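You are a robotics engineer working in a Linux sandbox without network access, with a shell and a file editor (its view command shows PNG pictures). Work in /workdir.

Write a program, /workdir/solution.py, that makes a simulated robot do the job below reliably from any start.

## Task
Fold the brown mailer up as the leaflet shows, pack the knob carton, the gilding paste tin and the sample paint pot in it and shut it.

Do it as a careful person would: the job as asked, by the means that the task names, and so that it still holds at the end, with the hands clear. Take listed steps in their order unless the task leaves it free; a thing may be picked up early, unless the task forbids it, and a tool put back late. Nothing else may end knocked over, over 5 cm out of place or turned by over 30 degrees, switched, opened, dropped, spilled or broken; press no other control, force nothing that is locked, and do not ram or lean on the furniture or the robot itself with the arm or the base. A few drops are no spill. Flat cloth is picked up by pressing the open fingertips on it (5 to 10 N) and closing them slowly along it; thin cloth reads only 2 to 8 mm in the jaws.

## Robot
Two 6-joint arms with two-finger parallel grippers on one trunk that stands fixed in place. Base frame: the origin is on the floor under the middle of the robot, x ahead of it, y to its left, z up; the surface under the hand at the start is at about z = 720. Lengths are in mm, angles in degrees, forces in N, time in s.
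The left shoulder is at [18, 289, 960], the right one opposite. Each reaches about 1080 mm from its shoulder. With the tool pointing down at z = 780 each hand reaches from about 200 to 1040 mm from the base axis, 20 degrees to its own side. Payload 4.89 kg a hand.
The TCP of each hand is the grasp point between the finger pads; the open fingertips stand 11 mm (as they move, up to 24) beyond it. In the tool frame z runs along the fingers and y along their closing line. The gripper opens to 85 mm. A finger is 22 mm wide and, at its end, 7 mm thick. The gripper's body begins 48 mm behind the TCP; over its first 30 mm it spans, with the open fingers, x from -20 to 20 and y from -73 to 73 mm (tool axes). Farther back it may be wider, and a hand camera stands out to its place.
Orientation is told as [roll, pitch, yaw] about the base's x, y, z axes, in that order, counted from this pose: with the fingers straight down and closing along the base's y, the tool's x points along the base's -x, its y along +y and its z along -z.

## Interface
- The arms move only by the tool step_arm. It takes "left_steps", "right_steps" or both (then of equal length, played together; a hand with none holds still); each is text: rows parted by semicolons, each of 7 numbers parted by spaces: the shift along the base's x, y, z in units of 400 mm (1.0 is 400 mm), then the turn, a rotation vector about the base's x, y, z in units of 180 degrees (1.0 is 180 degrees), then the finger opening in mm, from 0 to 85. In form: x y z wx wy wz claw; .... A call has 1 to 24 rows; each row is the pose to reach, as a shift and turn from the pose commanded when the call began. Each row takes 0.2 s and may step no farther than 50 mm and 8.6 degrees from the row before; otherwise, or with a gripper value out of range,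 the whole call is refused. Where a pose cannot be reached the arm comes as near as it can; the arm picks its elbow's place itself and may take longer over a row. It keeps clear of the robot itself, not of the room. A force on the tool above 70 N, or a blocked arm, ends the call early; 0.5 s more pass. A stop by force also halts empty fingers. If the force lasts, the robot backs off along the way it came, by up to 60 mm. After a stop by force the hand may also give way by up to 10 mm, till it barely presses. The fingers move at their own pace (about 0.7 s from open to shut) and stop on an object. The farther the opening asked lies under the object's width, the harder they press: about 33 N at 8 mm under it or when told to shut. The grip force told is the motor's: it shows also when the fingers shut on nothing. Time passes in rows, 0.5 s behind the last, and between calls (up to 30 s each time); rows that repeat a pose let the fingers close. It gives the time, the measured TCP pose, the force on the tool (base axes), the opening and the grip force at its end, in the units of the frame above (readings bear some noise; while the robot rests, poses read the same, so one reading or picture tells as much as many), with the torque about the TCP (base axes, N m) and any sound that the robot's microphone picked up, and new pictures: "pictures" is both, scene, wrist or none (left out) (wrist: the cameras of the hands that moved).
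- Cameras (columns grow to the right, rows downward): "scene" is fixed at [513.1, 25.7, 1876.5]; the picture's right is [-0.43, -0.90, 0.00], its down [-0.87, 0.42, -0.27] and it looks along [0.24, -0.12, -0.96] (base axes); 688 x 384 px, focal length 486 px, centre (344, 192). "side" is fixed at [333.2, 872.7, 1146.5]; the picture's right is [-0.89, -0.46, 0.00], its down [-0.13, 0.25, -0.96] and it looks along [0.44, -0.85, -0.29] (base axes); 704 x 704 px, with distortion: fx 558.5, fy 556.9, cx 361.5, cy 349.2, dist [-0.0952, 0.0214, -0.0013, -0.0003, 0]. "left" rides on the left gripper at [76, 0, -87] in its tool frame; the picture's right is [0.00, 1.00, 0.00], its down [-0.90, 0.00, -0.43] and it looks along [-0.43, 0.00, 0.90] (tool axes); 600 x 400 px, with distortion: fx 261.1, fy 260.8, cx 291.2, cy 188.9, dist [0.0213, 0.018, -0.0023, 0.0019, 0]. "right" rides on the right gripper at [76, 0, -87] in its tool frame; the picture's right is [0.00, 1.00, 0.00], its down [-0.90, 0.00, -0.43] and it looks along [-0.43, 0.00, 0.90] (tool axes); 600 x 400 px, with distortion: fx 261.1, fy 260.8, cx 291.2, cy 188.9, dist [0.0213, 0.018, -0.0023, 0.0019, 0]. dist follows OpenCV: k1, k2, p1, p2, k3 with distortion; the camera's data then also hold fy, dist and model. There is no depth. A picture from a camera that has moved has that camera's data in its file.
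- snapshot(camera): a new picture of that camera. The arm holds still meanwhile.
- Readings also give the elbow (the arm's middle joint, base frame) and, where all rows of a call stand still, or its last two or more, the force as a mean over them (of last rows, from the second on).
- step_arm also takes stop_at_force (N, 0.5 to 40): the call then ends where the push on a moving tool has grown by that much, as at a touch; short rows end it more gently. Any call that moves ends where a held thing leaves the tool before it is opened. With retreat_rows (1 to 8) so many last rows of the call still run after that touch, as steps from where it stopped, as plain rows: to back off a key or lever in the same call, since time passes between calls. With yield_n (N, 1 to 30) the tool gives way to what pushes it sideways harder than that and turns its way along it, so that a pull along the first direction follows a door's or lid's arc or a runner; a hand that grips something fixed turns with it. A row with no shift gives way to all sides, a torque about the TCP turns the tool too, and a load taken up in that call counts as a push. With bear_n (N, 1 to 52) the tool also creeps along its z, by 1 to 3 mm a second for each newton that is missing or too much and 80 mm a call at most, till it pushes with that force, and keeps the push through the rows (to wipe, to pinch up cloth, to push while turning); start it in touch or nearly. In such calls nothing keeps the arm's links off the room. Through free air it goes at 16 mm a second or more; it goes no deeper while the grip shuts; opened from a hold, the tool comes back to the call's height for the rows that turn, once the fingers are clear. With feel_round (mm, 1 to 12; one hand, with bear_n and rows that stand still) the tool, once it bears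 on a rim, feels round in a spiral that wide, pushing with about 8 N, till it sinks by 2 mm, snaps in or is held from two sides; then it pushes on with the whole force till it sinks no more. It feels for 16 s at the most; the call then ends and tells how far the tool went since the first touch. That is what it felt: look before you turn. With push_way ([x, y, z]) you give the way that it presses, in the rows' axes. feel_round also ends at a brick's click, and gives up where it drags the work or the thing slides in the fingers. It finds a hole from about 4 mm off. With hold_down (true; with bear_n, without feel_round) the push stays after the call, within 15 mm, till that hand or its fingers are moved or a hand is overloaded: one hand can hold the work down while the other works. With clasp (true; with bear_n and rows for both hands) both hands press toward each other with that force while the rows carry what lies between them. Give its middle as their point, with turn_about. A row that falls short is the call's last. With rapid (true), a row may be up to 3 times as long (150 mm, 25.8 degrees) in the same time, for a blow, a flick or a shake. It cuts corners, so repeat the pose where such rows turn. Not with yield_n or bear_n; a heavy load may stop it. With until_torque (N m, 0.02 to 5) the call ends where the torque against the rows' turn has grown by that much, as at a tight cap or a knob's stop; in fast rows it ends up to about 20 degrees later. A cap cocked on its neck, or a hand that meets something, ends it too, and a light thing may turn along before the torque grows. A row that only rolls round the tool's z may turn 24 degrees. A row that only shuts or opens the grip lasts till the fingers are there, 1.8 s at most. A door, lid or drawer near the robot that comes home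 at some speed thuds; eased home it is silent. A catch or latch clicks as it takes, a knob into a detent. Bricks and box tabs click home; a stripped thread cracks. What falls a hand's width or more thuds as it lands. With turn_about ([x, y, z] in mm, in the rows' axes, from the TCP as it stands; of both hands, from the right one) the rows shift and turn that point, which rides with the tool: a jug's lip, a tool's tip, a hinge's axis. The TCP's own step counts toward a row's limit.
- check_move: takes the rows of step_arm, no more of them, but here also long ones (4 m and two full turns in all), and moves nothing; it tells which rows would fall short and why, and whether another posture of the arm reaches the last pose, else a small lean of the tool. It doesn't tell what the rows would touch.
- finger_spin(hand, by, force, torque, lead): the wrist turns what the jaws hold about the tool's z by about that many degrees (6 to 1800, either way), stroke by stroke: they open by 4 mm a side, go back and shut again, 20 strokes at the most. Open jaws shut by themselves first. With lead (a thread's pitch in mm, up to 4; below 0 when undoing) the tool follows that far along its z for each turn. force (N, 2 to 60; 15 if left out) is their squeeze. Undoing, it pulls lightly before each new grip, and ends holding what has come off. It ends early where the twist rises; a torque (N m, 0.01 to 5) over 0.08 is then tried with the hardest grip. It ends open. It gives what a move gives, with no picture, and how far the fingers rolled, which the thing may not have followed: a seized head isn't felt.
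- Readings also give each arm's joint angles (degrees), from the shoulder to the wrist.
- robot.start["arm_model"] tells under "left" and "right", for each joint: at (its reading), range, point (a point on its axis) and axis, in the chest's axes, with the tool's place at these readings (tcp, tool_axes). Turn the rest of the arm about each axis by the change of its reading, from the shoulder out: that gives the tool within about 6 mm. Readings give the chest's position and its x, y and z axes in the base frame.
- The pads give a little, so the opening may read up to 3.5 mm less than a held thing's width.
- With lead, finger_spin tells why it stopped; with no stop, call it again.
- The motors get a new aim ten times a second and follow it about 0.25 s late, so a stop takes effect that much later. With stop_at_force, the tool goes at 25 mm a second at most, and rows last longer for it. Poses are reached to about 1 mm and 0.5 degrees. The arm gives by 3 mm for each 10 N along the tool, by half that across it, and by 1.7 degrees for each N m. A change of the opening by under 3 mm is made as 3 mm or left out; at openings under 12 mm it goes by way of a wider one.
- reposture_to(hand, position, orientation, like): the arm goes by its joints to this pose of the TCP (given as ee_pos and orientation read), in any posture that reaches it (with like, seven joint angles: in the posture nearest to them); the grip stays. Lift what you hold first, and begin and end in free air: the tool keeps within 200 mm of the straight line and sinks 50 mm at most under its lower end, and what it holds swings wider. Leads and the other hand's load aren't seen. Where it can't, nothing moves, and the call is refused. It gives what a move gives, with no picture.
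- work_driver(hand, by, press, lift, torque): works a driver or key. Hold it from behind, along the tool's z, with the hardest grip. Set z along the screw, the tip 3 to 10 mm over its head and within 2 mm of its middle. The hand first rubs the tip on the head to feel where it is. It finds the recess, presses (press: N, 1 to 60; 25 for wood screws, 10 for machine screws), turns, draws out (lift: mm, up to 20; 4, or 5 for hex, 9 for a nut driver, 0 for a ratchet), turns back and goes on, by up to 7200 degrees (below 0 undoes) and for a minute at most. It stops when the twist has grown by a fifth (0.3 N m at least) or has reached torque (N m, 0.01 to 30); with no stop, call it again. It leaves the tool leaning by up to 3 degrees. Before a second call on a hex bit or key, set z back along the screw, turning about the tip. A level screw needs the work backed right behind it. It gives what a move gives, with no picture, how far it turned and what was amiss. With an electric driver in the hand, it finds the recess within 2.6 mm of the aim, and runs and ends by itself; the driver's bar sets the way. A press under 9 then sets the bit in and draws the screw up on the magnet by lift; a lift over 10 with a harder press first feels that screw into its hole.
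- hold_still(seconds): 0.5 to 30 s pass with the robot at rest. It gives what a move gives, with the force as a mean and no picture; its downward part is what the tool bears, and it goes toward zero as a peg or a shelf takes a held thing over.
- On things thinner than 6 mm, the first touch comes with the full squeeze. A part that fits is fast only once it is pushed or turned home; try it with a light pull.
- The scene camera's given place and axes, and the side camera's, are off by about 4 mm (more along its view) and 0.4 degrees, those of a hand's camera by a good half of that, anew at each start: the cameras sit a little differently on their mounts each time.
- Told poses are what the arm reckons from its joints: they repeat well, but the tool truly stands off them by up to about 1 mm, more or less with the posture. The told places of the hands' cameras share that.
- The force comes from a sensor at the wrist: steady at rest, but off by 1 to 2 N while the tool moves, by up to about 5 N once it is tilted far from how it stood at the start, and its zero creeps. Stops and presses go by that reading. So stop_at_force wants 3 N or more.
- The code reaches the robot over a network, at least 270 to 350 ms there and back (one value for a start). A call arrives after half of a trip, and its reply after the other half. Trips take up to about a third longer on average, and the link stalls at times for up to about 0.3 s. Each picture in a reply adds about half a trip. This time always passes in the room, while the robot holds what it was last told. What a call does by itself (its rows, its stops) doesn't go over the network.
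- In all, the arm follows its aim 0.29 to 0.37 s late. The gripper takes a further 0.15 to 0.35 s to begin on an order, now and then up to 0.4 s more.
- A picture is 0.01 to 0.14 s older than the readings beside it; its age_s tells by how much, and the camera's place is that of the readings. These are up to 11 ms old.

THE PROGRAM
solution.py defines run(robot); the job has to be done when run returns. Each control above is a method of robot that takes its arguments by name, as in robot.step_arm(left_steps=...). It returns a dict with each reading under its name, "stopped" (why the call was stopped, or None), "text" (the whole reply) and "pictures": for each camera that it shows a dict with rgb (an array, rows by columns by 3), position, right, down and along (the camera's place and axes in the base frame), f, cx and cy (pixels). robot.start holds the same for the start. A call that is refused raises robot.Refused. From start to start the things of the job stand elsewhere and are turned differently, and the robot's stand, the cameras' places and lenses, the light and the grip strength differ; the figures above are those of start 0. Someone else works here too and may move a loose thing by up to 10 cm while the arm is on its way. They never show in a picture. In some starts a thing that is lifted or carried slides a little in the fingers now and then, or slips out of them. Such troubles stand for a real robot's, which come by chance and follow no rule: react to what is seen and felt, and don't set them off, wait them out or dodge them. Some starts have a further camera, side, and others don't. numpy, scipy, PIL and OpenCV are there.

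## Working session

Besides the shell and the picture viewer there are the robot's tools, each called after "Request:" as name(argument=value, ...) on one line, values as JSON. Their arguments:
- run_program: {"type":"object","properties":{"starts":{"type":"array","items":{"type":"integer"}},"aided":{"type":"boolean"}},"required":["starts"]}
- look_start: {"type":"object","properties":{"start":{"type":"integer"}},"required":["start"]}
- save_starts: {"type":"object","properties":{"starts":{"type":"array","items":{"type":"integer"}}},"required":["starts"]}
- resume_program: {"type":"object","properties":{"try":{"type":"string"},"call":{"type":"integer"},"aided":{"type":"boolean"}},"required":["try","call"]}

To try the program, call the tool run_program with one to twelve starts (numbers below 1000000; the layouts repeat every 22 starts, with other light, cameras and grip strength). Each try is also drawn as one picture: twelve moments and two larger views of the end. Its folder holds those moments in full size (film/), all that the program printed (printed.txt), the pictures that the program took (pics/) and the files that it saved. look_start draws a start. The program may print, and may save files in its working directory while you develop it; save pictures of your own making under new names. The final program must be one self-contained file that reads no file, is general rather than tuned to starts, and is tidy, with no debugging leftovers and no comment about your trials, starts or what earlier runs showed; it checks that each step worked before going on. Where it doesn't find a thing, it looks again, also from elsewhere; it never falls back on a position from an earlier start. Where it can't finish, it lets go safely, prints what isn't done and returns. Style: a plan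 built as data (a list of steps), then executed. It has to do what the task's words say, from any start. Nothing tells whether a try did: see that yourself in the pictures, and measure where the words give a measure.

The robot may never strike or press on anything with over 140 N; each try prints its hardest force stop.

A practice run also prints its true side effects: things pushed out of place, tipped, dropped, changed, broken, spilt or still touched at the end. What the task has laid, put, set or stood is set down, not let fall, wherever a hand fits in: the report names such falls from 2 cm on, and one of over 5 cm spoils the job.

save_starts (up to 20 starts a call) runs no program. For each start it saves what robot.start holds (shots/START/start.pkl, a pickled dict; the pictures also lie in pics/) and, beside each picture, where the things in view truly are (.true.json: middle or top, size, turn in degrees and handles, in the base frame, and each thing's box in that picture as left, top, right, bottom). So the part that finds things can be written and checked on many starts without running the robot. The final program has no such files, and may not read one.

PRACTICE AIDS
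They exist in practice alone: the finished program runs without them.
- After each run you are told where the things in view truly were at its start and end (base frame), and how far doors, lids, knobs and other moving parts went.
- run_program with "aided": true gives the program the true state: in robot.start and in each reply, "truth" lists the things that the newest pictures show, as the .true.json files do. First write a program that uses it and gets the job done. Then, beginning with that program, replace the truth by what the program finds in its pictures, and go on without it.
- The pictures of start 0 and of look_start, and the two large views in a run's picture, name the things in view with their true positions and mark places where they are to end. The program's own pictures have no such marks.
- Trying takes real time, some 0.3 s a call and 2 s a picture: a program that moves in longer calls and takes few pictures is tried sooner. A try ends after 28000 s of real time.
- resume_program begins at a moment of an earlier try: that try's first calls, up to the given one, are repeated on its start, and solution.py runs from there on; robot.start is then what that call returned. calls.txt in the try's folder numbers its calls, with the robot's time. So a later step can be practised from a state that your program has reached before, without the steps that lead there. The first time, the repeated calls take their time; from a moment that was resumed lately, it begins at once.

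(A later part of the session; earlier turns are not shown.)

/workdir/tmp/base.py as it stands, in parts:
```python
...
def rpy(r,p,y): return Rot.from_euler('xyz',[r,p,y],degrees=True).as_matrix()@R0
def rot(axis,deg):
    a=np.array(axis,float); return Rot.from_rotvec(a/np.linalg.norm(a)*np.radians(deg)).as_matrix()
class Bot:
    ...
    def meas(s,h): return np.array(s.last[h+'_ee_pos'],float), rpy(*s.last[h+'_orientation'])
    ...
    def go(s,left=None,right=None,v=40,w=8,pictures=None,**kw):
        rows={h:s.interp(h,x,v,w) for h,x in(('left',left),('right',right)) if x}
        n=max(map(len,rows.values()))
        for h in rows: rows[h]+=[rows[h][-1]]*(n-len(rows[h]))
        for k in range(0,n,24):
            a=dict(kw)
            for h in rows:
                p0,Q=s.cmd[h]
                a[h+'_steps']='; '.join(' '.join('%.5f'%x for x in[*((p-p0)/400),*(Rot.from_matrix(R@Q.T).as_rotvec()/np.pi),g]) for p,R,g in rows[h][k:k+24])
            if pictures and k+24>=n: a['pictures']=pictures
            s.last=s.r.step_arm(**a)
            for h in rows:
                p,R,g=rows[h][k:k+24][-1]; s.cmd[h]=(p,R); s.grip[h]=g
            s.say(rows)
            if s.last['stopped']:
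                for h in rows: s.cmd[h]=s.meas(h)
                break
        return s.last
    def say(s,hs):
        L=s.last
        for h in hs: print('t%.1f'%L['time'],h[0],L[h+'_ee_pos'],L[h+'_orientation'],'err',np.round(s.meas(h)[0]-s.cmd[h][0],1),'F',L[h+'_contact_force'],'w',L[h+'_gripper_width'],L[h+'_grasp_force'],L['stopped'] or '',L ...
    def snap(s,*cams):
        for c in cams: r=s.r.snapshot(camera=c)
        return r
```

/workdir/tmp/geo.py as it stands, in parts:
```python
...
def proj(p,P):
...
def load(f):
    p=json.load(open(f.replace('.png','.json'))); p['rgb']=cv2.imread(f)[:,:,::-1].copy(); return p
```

View /workdir/tmp/m.png

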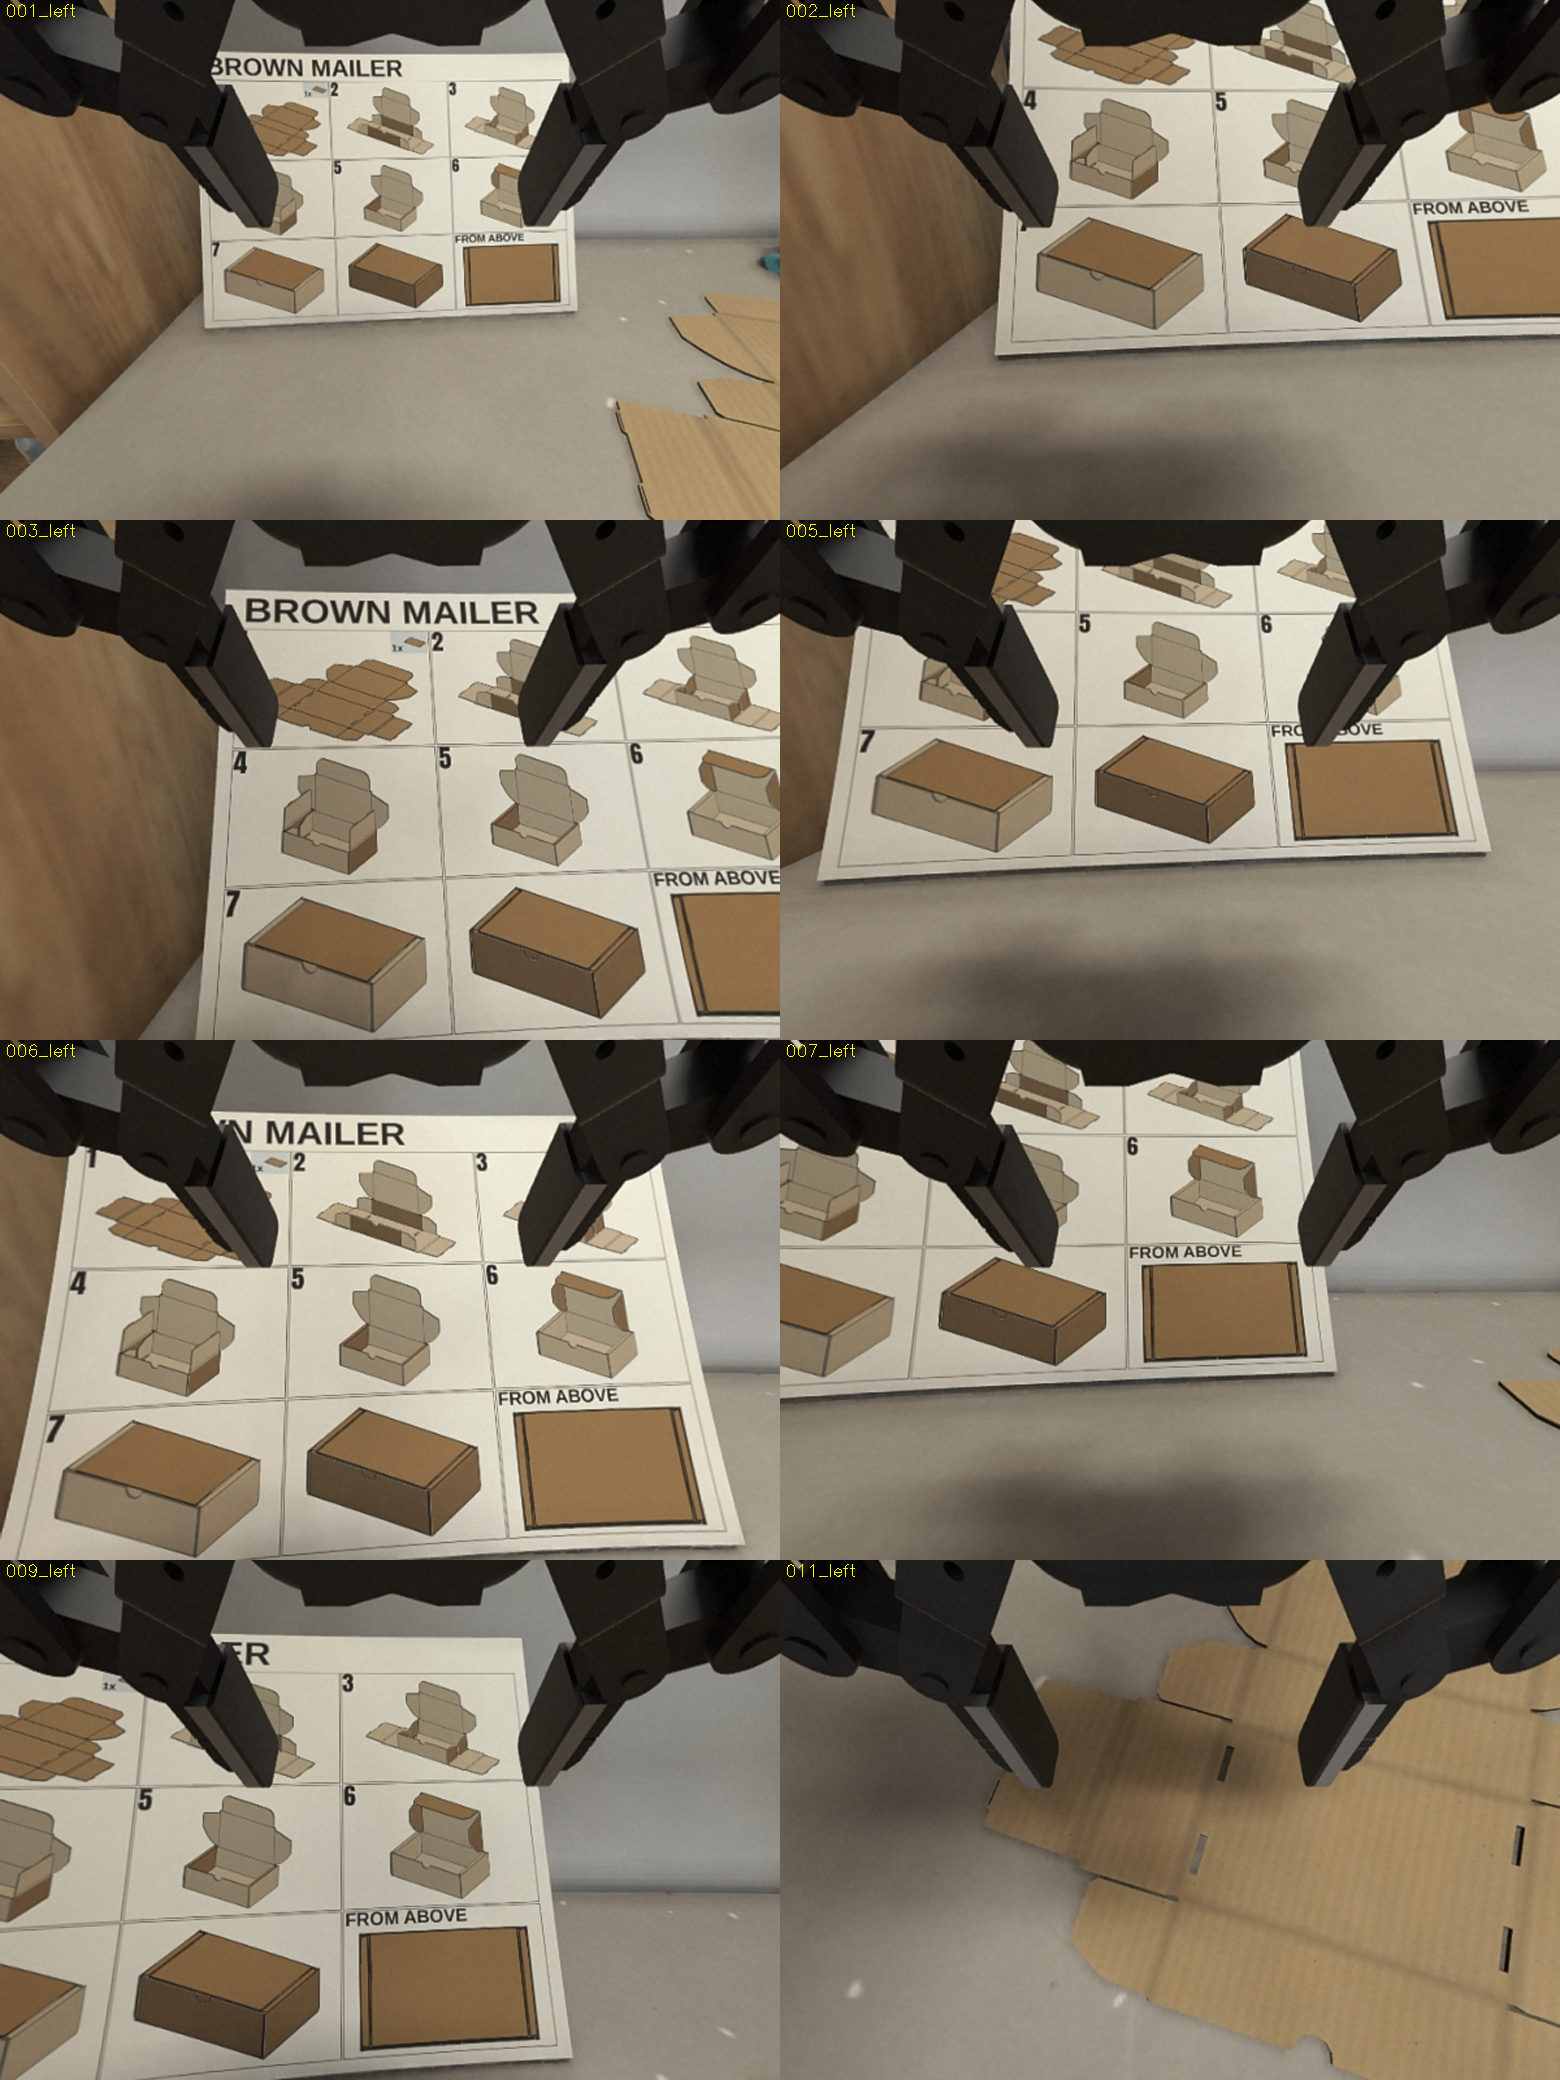

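```bash
cd /workdir; cat > tmp/g1.py <<'E'
import sys; sys.path.insert(0,'tmp')
from geo import *
from collections import defaultdict
D=defaultdict(list)
for i in range(22):
    T={}
    for f in glob.glob(f'shots/{i}/pics/*true.json'):
        for t in json.load(open(f))['things']: T[t['name']]=t
    m=T['brown mailer']; c=np.array(m['centre']); 
    a=np.radians(m['yaw'])
    R=np.array([[np.cos(a),-np.sin(a),0],[np.sin(a),np.cos(a),0],[0,0,1]])
    for n,t in T.items():
        if n.startswith('brown mailer '):
            for k in ('centre','pivot','handles','top'):
                if k in t: D[n,k].append((np.array(t[k]).reshape(-1,3)[0]-c)@R)
            if 'axis' in t: D[n,'axis'].append(np.array(t['axis'])@R); D[n,'so'].append(t['shut_open']); D[n,'now'].append([t['now']])
for k in sorted(D): print(k,len(D[k]),np.round(np.mean(D[k],0),1),np.round(np.std(D[k],0),1))
def bortho(p,c,yaw,z=723,s=0.4):
    a=np.radians(yaw); R=np.array([[np.cos(a),-np.sin(a),0],[np.sin(a),np.cos(a),0],[0,0,1]])
    U,V=np.meshgrid(np.arange(-240,240,s),np.arange(300,-140,-s))
    P=np.stack([U,V,U*0],-1)@R.T+[c[0],c[1],z]
    uv=proj(p,P).astype(np.float32)
    return cv2.remap(p['rgb'],uv[...,0],uv[...,1],cv2.INTER_CUBIC)
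ims=[bortho(load(f'runs/003_start0/pics/{n}.png'),(739,-103),-107.5,s=0.5) for n in ('011_left','013_left','018_scene','000_left')]
cv2.imwrite('tmp/m.png',np.vstack([np.hstack(ims[:2]),np.hstack(ims[2:])])[:,:,::-1])
E
python3 tmp/g1.py
```

```text
('brown mailer back wall', 'axis') 16 [ 1. -0.  0.] [0. 0. 0.]
('brown mailer back wall', 'centre') 16 [ 0.1 85.6  0. ] [0.6 0.4 0. ]
('brown mailer back wall', 'now') 16 [0.] [0.1]
('brown mailer back wall', 'pivot') 16 [ 0.2 56.5  0. ] [0.4 0.4 0. ]
('brown mailer back wall', 'so') 16 [90.  0.] [0. 0.]
('brown mailer front wall', 'axis') 18 [-1.  0.  0.] [0. 0. 0.]
('brown mailer front wall', 'centre') 18 [ -0.2 -85.2   0.1] [0.5 0.5 0.2]
('brown mailer front wall', 'now') 18 [0.] [0.]
('brown mailer front wall', 'pivot') 18 [ -0.1 -56.5  -0.1] [0.5 0.4 0.2]
('brown mailer front wall', 'so') 18 [90.  0.] [0. 0.]
('brown mailer inside', 'top') 22 [0.  4.  1.9] [0.4 0.3 0.3]
('brown mailer left back ear', 'axis') 13 [0. 1. 0.] [0. 0. 0.]
('brown mailer left back ear', 'centre') 13 [-114.5   84.4    0. ] [0.5 0.5 0. ]
('brown mailer left back ear', 'handles') 13 [-134.3   80.5    0. ] [0.5 0.7 0. ]
('brown mailer left back ear', 'now') 13 [0.] [0.]
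('brown mailer left back ear', 'pivot') 13 [-89.6  86.2   0. ] [0.5 0.5 0. ]
('brown mailer left back ear', 'so') 13 [90.  0.] [0. 0.]
('brown mailer left front ear', 'axis') 19 [0. 1. 0.] [0. 0. 0.]
('brown mailer left front ear', 'centre') 19 [-1.15e+02 -8.39e+01  1.00e-01] [0.7 0.6 0.2]
('brown mailer left front ear', 'handles') 19 [-1.346e+02 -7.990e+01  1.000e-01] [0.6 0.8 0.2]
('brown mailer left front ear', 'now') 19 [0.] [0.]
('brown mailer left front ear', 'pivot') 19 [-90.2 -86.    0.1] [0.6 0.6 0.2]
('brown mailer left front ear', 'so') 19 [90.  0.] [0. 0.]
('brown mailer left inner wall', 'axis') 17 [0. 1. 0.] [0. 0. 0.]
('brown mailer left inner wall', 'centre') 17 [-186.6    0.3    0. ] [0.4 0.9 0. ]
('brown mailer left inner wall', 'handles') 17 [-2.072e+02  2.000e-01  0.000e+00] [0.3 1.  0. ]
('brown mailer left inner wall', 'now') 17 [0.] [0.]
('brown mailer left inner wall', 'pivot') 17 [-157.9    0.3    0. ] [0.4 0.7 0. ]
('brown mailer left inner wall', 'so') 17 [90.  0.] [0. 0.]
('brown mailer left lid wing', 'axis') 7 [0. 1. 0.] [0. 0. 0.]
('brown mailer left lid wing', 'centre') 7 [-103.   170.8    0. ] [0.9 0.7 0. ]
('brown mailer left lid wing', 'handles') 7 [-122.7  182.4    0. ] [1.1 0.5 0. ]
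('brown mailer left lid wing', 'now') 7 [0.] [0.]
('brown mailer left lid wing', 'pivot') 7 [-81.3 167.8   0. ] [0.9 0.4 0. ]
('brown mailer left lid wing', 'so') 7 [90.  0.] [0. 0.]
('brown mailer left outer wall', 'axis') 20 [0. 1. 0.] [0. 0. 0.]
('brown mailer left outer wall', 'centre') 20 [-122.4    0.3   -0. ] [0.4 0.7 0.2]
('brown mailer left outer wall', 'now') 20 [-0.] [0.]
('brown mailer left outer wall', 'pivot') 20 [-93.3   0.2   0. ] [0.4 0.5 0. ]
('brown mailer left outer wall', 'so') 20 [90.  0.] [0. 0.]
('brown mailer left wall top', 'axis') 19 [0. 1. 0.] [0. 0. 0.]
('brown mailer left wall top', 'centre') 19 [-1.549e+02  3.000e-01 -1.000e-01] [0.4 0.7 0.2]
('brown mailer left wall top', 'now') 19 [0.] [0.]
('brown mailer left wall top', 'pivot') 19 [-1.514e+02  2.000e-01 -1.000e-01] [0.4 0.9 0.2]
('brown mailer left wall top', 'so') 19 [90.  0.] [0. 0.]
('brown mailer lid', 'axis') 5 [ 1. -0.  0.] [0. 0. 0.]
('brown mailer lid', 'centre') 5 [1.000e-01 1.697e+02 0.000e+00] [1.1 0.4 0. ]
('brown mailer lid', 'now') 5 [0.] [0.]
('brown mailer lid', 'pivot') 5 [  0.  114.7   0. ] [0.9 0.3 0. ]
('brown mailer lid', 'so') 5 [90.  0.] [0. 0.]
('brown mailer right back ear', 'axis') 8 [-0. -1. -0.] [0. 0. 0.]
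('brown mailer right back ear', 'centre') 8 [115.   84.2   0. ] [0.7 0.7 0. ]
('brown mailer right back ear', 'handles') 8 [134.4  80.1   0. ] [0.7 0.9 0. ]
('brown mailer right back ear', 'now') 8 [0.] [0.]
('brown mailer right back ear', 'pivot') 8 [90.  86.3  0. ] [0.8 0.6 0. ]
('brown mailer right back ear', 'so') 8 [90.  0.] [0. 0.]
('brown mailer right front ear', 'axis') 18 [-0. -1.  0.] [0. 0. 0.]
('brown mailer right front ear', 'centre') 18 [ 1.146e+02 -8.470e+01  1.000e-01] [0.6 0.6 0.2]
('brown mailer right front ear', 'handles') 18 [ 1.341e+02 -8.070e+01  1.000e-01] [0.6 0.6 0.2]
('brown mailer right front ear', 'now') 18 [0.] [0.]
('brown mailer right front ear', 'pivot') 18 [ 89.6 -86.6   0.1] [0.7 0.4 0.2]
('brown mailer right front ear', 'so') 18 [90.  0.] [0. 0.]
('brown mailer right inner wall', 'axis') 13 [-0. -1.  0.] [0. 0. 0.]
('brown mailer right inner wall', 'centre') 13 [ 1.865e+02 -5.000e-01  1.000e-01] [0.3 0.9 0.3]
('brown mailer right inner wall', 'handles') 13 [ 2.074e+02 -4.000e-01  1.000e-01] [0.4 0.9 0.3]
('brown mailer right inner wall', 'now') 13 [0.] [0.]
('brown mailer right inner wall', 'pivot') 13 [ 1.581e+02 -5.000e-01  1.000e-01] [0.4 0.9 0.3]
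('brown mailer right inner wall', 'so') 13 [90.  0.] [0. 0.]
('brown mailer right lid wing', 'axis') 6 [-0. -1. -0.] [0. 0. 0.]
('brown mailer right lid wing', 'centre') 6 [103.6 170.4   0. ] [0.9 0.6 0. ]
('brown mailer right lid wing', 'handles') 6 [123.1 182.    0. ] [1.1 1.1 0. ]
('brown mailer right lid wing', 'now') 6 [0.] [0.]
('brown mailer right lid wing', 'pivot') 6 [ 82.1 168.    0. ] [1.1 0.7 0. ]
('brown mailer right lid wing', 'so') 6 [90.  0.] [0. 0.]
('brown mailer right outer wall', 'axis') 18 [-0. -1.  0.] [0. 0. 0.]
('brown mailer right outer wall', 'centre') 18 [122.6  -0.5   0. ] [0.5 0.6 0. ]
('brown mailer right outer wall', 'now') 18 [-0.] [0.]
('brown mailer right outer wall', 'pivot') 18 [93.3 -0.4 -0.1] [0.4 0.4 0.2]
('brown mailer right outer wall', 'so') 18 [90.  0.] [0. 0.]
('brown mailer right wall top', 'axis') 15 [-0. -1.  0.] [0. 0. 0.]
('brown mailer right wall top', 'centre') 15 [ 1.549e+02 -4.000e-01  1.000e-01] [0.5 0.8 0.2]
('brown mailer right wall top', 'now') 15 [0.] [0.]
('brown mailer right wall top', 'pivot') 15 [ 1.512e+02 -3.000e-01  1.000e-01] [0.4 0.7 0.2]
('brown mailer right wall top', 'so') 15 [90.  0.] [0. 0.]
('brown mailer tuck flap', 'axis') 5 [ 1. -0.  0.] [0. 0. 0.]
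('brown mailer tuck flap', 'centre') 5 [  0.4 250.1   0. ] [1.4 0.4 0. ]
('brown mailer tuck flap', 'handles') 5 [2.000e-01 2.675e+02 0.000e+00] [1.5 0.2 0. ]
('brown mailer tuck flap', 'now') 5 [0.] [0.]
('brown mailer tuck flap', 'pivot') 5 [1.000e-01 2.244e+02 0.000e+00] [1.1 0.3 0. ]
('brown mailer tuck flap', 'so') 5 [90.  0.] [0. 0.]
```

View /workdir/tmp/m.png

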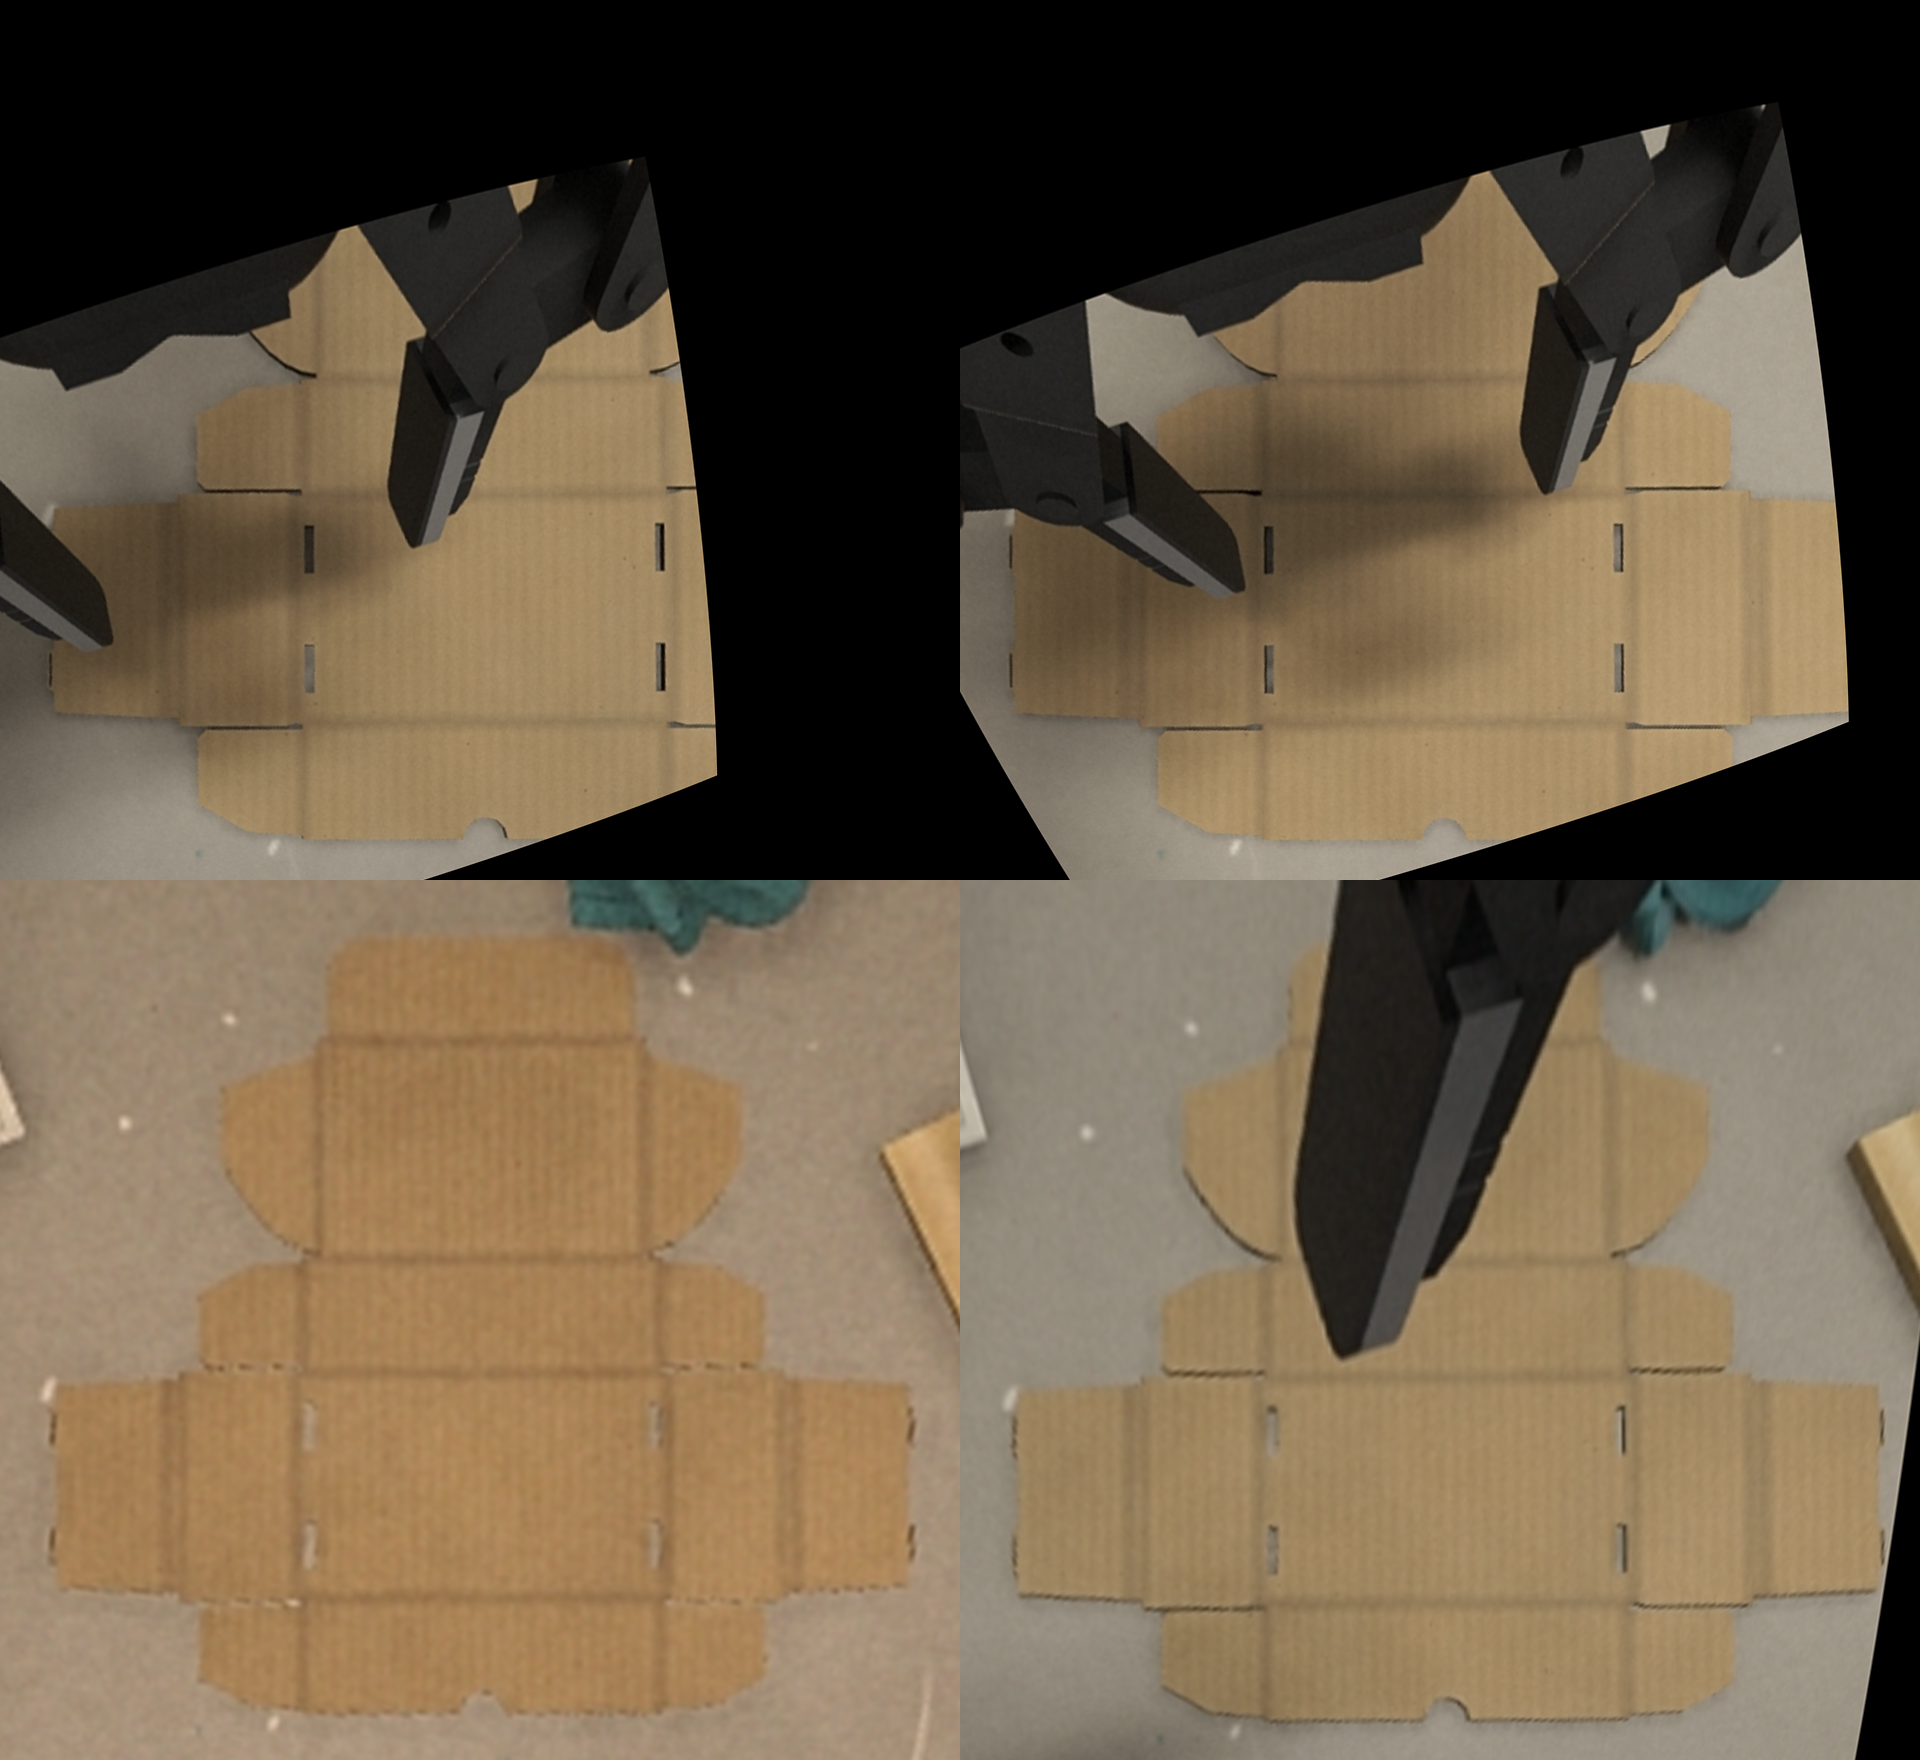

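```bash
cd /workdir; python3 - <<'E'
s=open('tmp/base.py').read()
s=s.replace("""            if s.last['stopped']:
                for h in rows: s.cmd[h]=s.meas(h)
                break
""","""            extra=[l for l in s.last['text'].split('\\n') if not any(l.startswith(k) for k in('time','left_','right_','chest','left j','right j','stops so'))]
            if extra: print('   >>',extra)
            far=any(np.linalg.norm(s.meas(h)[0]-s.cmd[h][0])>12 for h in rows)
            if s.last['stopped'] or far or 'bear_n' in kw or 'yield_n' in kw:
                for h in rows: s.cmd[h]=s.meas(h)
                if s.last['stopped'] or far: break
""")
s+='''
    def truth(s,cams=('scene',),show=True):
        T={}
        for c in cams:
            r=s.r.snapshot(camera=c)
            T.update({t['name'].replace('brown mailer ',''):t for t in r['truth']})
        m=T.get('brown mailer')
        if show: print('TRUTH',m and (m['centre'],m['yaw'],m['tilt']),{''.join(w[0] for w in n.split()):t['now'] for n,t in sorted(T.items()) if 'now' in t})
        return T
    def hold(s,t=0.5):
        s.last=s.r.hold_still(seconds=t); s.say(['left','right'])
'''
open('tmp/base.py','w').write(s)
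E
cat > tmp/p2.py <<'E'
def run(robot):
    b=Bot(robot)
    m=[t for t in robot.start['truth'] if t['name']=='brown mailer'][0]
    c=np.array(m['centre'],float); yaw=m['yaw']+90
    b.go(left=[((500,400,950),)],right=[((c[0],c[1],850),rpy(0,0,yaw)),((c[0],c[1],745),)])
    b.go(right=[((c[0],c[1],725),)],v=4,stop_at_force=5)
    b.hold()
    p=b.cmd['right'][0]
    b.go(right=[(p,)]*5,bear_n=10)
    b.hold()
    p=b.cmd['right'][0]
    b.go(right=[((600,0,p[2]),)],v=10,bear_n=10)
    b.truth()
    p=b.cmd['right'][0]
    b.go(right=[((560,0,p[2]),rpy(0,0,0))],v=10,w=3,bear_n=10)
    b.truth()
    b.go(right=[((560,0,850),)],pictures='wrist')
    b.go(right=[((500,-300,900),)],pictures='both')
    b.truth(('scene','side'))
E
cat tmp/base.py tmp/p2.py > solution.py
```

```text
(no output)
```

Request:
run_program(starts=[0], aided=true)

```text
start 0: the program ran to its end; ended at 25 s after 13 calls; force stops 0; side effects: none; picture: runs/004_start0/film.png
truly, at the start (base frame, mm): brown mailer middle [739.0, -103.0, 721.0], turned -107.0 degrees; knob carton middle [803.0, -414.0, 743.0], turned 97.0 degrees; brown mailer inside top [743.0, -104.0, 723.0], turned -107.0 degrees; gilding paste tin middle [719.0, -425.0, 739.0], turned 97.0 degrees; sample paint pot middle [635.0, -436.0, 745.0], turned 97.0 degrees; brown mailer left front ear middle [693.0, 32.0, 721.0], turned to -0.0 degrees (shut 90.0, open 0.0); brown mailer left wall top middle [785.0, 45.0, 721.0], turned to 0.0 degrees (shut 90.0, open 0.0); brown mailer left inner wall middle [795.0, 75.0, 721.0], turned to 0.0 degrees (shut 90.0, open 0.0); brown mailer left outer wall middle [776.0, 14.0, 721.0], turned to -0.0 degrees (shut 90.0, open 0.0); brown mailer front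 wall middle [658.0, -78.0, 721.0], turned to 0.0 degrees (shut 90.0, open 0.0); brown mailer right inner wall middle [683.0, -281.0, 721.0], turned to 0.0 degrees (shut 90.0, open 0.0); brown mailer left back ear middle [854.0, -19.0, 721.0], turned to 0.0 degrees (shut 90.0, open 0.0); order board middle [719.0, -425.0, 724.0], turned 97.0 degrees; brown mailer right wall top middle [692.0, -251.0, 721.0], turned to 0.0 degrees (shut 90.0, open 0.0); brown mailer right front ear middle [624.0, -187.0, 721.0], turned to -0.0 degrees (shut 90.0, open 0.0); brown mailer right outer wall middle [702.0, -220.0, 721.0], turned to -0.0 degrees (shut 90.0, open 0.0)
truly, at the end (base frame, mm): brown mailer middle [590.0, -16.0, 722.0], turned -104.0 degrees; knob carton middle [803.0, -414.0, 743.0], turned 97.0 degrees; brown mailer inside top [594.0, -17.0, 723.0], turned -104.0 degrees; gilding paste tin middle [719.0, -425.0, 739.0], turned 97.0 degrees; sample paint pot middle [635.0, -436.0, 745.0], turned 97.0 degrees; brown mailer right inner wall middle [545.0, -197.0, 722.0], turned to 0.0 degrees (shut 90.0, open 0.0); brown mailer right wall top middle [552.0, -166.0, 722.0], turned to 0.0 degrees (shut 90.0, open 0.0); brown mailer right outer wall middle [560.0, -134.0, 722.0], turned to 0.1 degrees (shut 90.0, open 0.0); brown mailer right front ear middle [480.0, -106.0, 722.0], turned to 0.0 degrees (shut 90.0, open 0.0); brown mailer right back ear middle [644.0, -148.0, 722.0], turned to 0.0 degrees (shut 90.0, open 0.0); order board middle [719.0, -425.0, 724.0], turned 97.0 degrees; brown mailer right lid wing middle [730.0, -157.0, 722.0], turned to 0.0 degrees (shut 90.0, open 0.0); brown mailer front wall middle [507.0, 5.0, 722.0], turned to 0.1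 degrees (shut 90.0, open 0.0); brown mailer left inner wall middle [636.0, 165.0, 722.0], turned to 0.0 degrees (shut 90.0, open 0.0); brown mailer back wall middle [673.0, -37.0, 722.0], turned to -0.0 degrees (shut 90.0, open 0.0); brown mailer left front ear middle [537.0, 116.0, 722.0], turned to 0.0 degrees (shut 90.0, open 0.0)
truly, parts that move: brown mailer left front ear turns from 90 (shut) to 0 (open) degrees: -0 at the start, -0 to -0 on the way, 0 at the end; brown mailer left wall top turns from 90 (shut) to 0 (open) degrees: 0 at the start, 0 to 0 on the way, 0 at the end; brown mailer left inner wall turns from 90 (shut) to 0 (open) degrees: 0 at the start, 0 to 0 on the way, 0 at the end; brown mailer left outer wall turns from 90 (shut) to 0 (open) degrees: -0 at the start, -0 to 0.1 on the way, 0 at the end; brown mailer front wall turns from 90 (shut) to 0 (open) degrees: 0 at the start, 0 to 0.1 on the way, 0.1 at the end; brown mailer right inner wall turns from 90 (shut) to 0 (open) degrees: 0 at the start, 0 to 0 on the way, 0 at the end; brown mailer left back ear turns from 90 (shut) to 0 (open) degrees: 0 at the start, 0 to 0 on the way, 0 at the end; brown mailer right wall top turns from 90 (shut) to 0 (open) degrees: 0 at the start, 0 to 0 on the way, 0 at the end
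t3.7 l [499.9, 399.6, 949.8] [0.1, 0.0, 0.0] err [-0.1 -0.4 -0.2] F [0.0, -0.6, 0.3] w 85.2 0.1  
t3.7 r [739.0, -103.1, 745.2] [0.2, 0.1, -16.9] err [ 0.  -0.1  0.2] F [0.6, -0.2, -0.4] w 85.2 0.1  
t5.6 r [739.1, -102.8, 733.2] [0.1, 0.1, -16.9] err [0.1 0.2 8.2] F [-0.5, 0.4, 1.8] w 85.2 0.3 stopped in row 5 (right hand): the force on the tool changed by as much as was asked; the commanded pose now lies on the row's line, as far along as the tool got 
   >> ["stopped in row 5 (right hand): the force on the tool changed by as much as was asked; the commanded pose now lies on the row's line, as far along as the tool got"]
t7.0 l [499.9, 399.7, 949.8] [0.1, 0.0, 0.0] err [-0.1 -0.3 -0.2] F [0.1, -0.5, 0.1] w 85.2 0.1  
t7.0 r [739.0, -102.8, 733.3] [0.2, 0.1, -16.9] err [-0.1  0.   0.1] F [-0.7, 0.3, 1.5] w 85.2 0.5  
t9.0 r [739.1, -102.7, 732.9] [0.0, 0.0, -16.9] err [ 0.   0.1 -0.3] F [-3.3, -0.4, 9.5] w 85.7 0.9  
t10.4 l [499.6, 399.7, 949.9] [0.1, 0.0, 0.0] err [-0.4 -0.3 -0.1] F [0.1, -0.4, 0.1] w 85.2 0.1  
t10.4 r [739.1, -102.7, 732.9] [0.0, 0.0, -16.9] err [0. 0. 0.] F [-3.1, -0.3, 9.3] w 85.7 0.9  
t15.1 r [602.8, -1.4, 733.0] [-0.2, -0.2, -16.9] err [ 2.8 -1.4  0.1] F [0.9, -4.4, 17.3] w 86.0 1.7  
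TRUTH ([622.0, -24.0, 721.0], -113.0, 0) {'bw': 0.0, 'fw': 0.1, 'lbe': 0.0, 'lfe': 0.0, 'liw': 0.0, 'low': 0.1, 'lwt': 0.0, 'rbe': 0.0, 'rfe': 0.0, 'row': 0.0, 'rwt': 0.0}
t17.9 r [559.6, 1.2, 731.8] [0.2, -0.3, -0.4] err [-0.4  1.2 -1.2] F [2.8, 0.8, 7.9] w 87.2 3.7  
TRUTH ([591.0, -16.0, 721.0], -104.0, 0) {'bw': 0.0, 'fw': 0.1, 'lbe': 0.0, 'lfe': 0.0, 'liw': 0.0, 'low': 0.0, 'lwt': 0.0, 'rbe': 0.0, 'rfe': 0.0, 'row': 0.1, 'rwt': 0.0}
t20.1 r [557.7, 0.0, 817.1] [0.0, 0.0, -0.2] err [ -2.3   0.  -32.9] F [-1.2, -0.2, -0.1] w 85.2 0.1 stopped in row 3 (right hand): the held thing left the tool; the commanded pose is now the measured one 
   >> ['stopped in row 3 (right hand): the held thing left the tool; the commanded pose is now the measured one']
t22.9 r [499.5, -299.6, 899.3] [0.2, -0.1, -0.2] err [-0.5  0.4 -0.7] F [-0.9, 0.3, -0.4] w 85.2 0.0  
TRUTH ([590.0, -16.0, 722.0], -104.0, 0) {'bw': -0.0, 'fw': 0.1, 'lfe': 0.0, 'liw': 0.0, 'rbe': 0.0, 'rfe': 0.0, 'riw': 0.0, 'rlw': 0.0, 'row': 0.1, 'rwt': 0.0}
```

```bash
cd /workdir; cat >> tmp/base.py <<'E'

def unit(a): a=np.array(a,float); return a/np.linalg.norm(a)
def axes(z,x):
    z=unit(z); x=unit(np.array(x,float)-z*np.dot(x,z)); return np.column_stack([x,np.cross(z,x),z])
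PIV={'back wall':(0,56.5),'front wall':(0,-56.5),'left outer wall':(-93.3,0),'right outer wall':(93.3,0),'brown mailer':(0,0)}
FLAT={'left front ear':(-90,-86.3),'right front ear':(90,-86.3),'left back ear':(-90,86.3),'right back ear':(90,86.3),'left inner wall':(-158,0),'right inner wall':(158,0),'left wall top':(-151.3,0),'right wall top':(151.3,0),'lid':(0,114.7),'tuck flap':(0,224.4),'left lid wing':(-81.7,168),'right lid wing':(81.7,168)}
class Frame:
    def __init__(s,c,yaw): s.c=np.array([c[0],c[1],720.]); s.yaw=yaw; s.R=rot((0,0,1),yaw)
    def p(s,*a): return s.c+s.R@np.array(a,float).ravel()
    def inv(s,p): return (np.array(p)-s.c)@s.R
    def tip(s,p,z,x,g=None,off=(0,0,23.5)):
        R=s.R@axes(z,x); return (s.p(p)-R@np.array(off,float),R,g)
def frame_of(T,flat=False):
    M=dict(PIV,**FLAT) if flat else PIV
    A=np.array([M[n] for n in M if n in T]); B=np.array([T[n].get('pivot',T[n]['centre'])[:2] for n in M if n in T])
    a=A-A.mean(0); q=B-B.mean(0)
    yaw=np.arctan2((a[:,0]*q[:,1]-a[:,1]*q[:,0]).sum(),(a*q).sum())
    if len(A)<3: yaw=np.radians(T['brown mailer']['yaw'])
    R=rot((0,0,1),np.degrees(yaw))[:2,:2]; c=B.mean(0)-R@A.mean(0)
    print('frame',np.round(c,1),round(np.degrees(yaw),2))
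    return Frame(c,np.degrees(yaw))
def sind(a): return np.sin(np.radians(a))
def cosd(a): return np.cos(np.radians(a))
E
cat > tmp/p3.py <<'E'
def run(robot):
    b=Bot(robot)
    B=frame_of(b.truth(('scene','side')),True)
    b.go(left=[((520,60,900),axes((0,-1,-0.3),(0,0,1)),85)],right=[((520,-50,880),rpy(0,0,0),0)],pictures='wrist')
    b.go(right=[((520,-30,880),rpy(0,0,-90),0)],pictures='wrist'); b.snap('left')
    b.go(right=[((520,-30,880),rpy(0,0,-90),50)]*4); b.snap('left')
    b.go(left=[((520,150,900),)],right=[((520,-150,880),rpy(0,0,0),0)])
    zl=(0.3,0,-1); zr=(-0.3,0,-1)
    b.go(left=[B.tip((-50,10,60),zl,(-1,0,0),0),B.tip((-50,10,12),zl,(-1,0,0),0)],right=[B.tip((50,-10,60),(0,0,-1),(1,0,0),0),B.tip((50,-10,10),(0,0,-1),(1,0,0),0)])
    b.go(left=[B.tip((-50,10,-2),zl,(-1,0,0),0)],v=3,stop_at_force=4)
    b.go(left=[(b.cmd['left'][0]-[0,0,6],)],v=2)
    b.hold()
    b.go(right=[B.tip((50,-10,-2),(0,0,-1),(1,0,0),0)],v=3,stop_at_force=4)
    b.go(right=[(b.cmd['right'][0]-[0,0,2],)],v=2)
    b.hold()
    for k in range(4): b.go(right=[(b.cmd['right'][0]+B.R@[4,0,0],)],v=2)
    for k in range(4): b.go(right=[(b.cmd['right'][0]+B.R@[0,4,0],)],v=2)
    b.go(right=[(b.cmd['right'][0]+[0,0,20],)])
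    b.go(right=[B.tip((50,-125,20),(0,0,-1),(1,0,0),0),B.tip((50,-125,6),(0,0,-1),(1,0,0),0)])
    b.go(right=[B.tip((50,-125,-4),(0,0,-1),(1,0,0),0)],v=3,stop_at_force=4)
    b.go(right=[(b.cmd['right'][0]+[0,0,0.8],)],v=2)
    b.go(right=[(b.cmd['right'][0]+B.R@[0,10,0],)],v=1.5,stop_at_force=4,pictures='wrist')
    q=B.inv(b.cmd['right'][0]); print(q)
    for a in (10,20,30,40,50):
        b.go(right=[(B.p(q+[0,1+57.5*(1-cosd(a)),57.5*sind(a)]),)],v=5,pictures='wrist')
        b.truth()
E
cat tmp/base.py tmp/p3.py > solution.py
```

```text
(no output)
```

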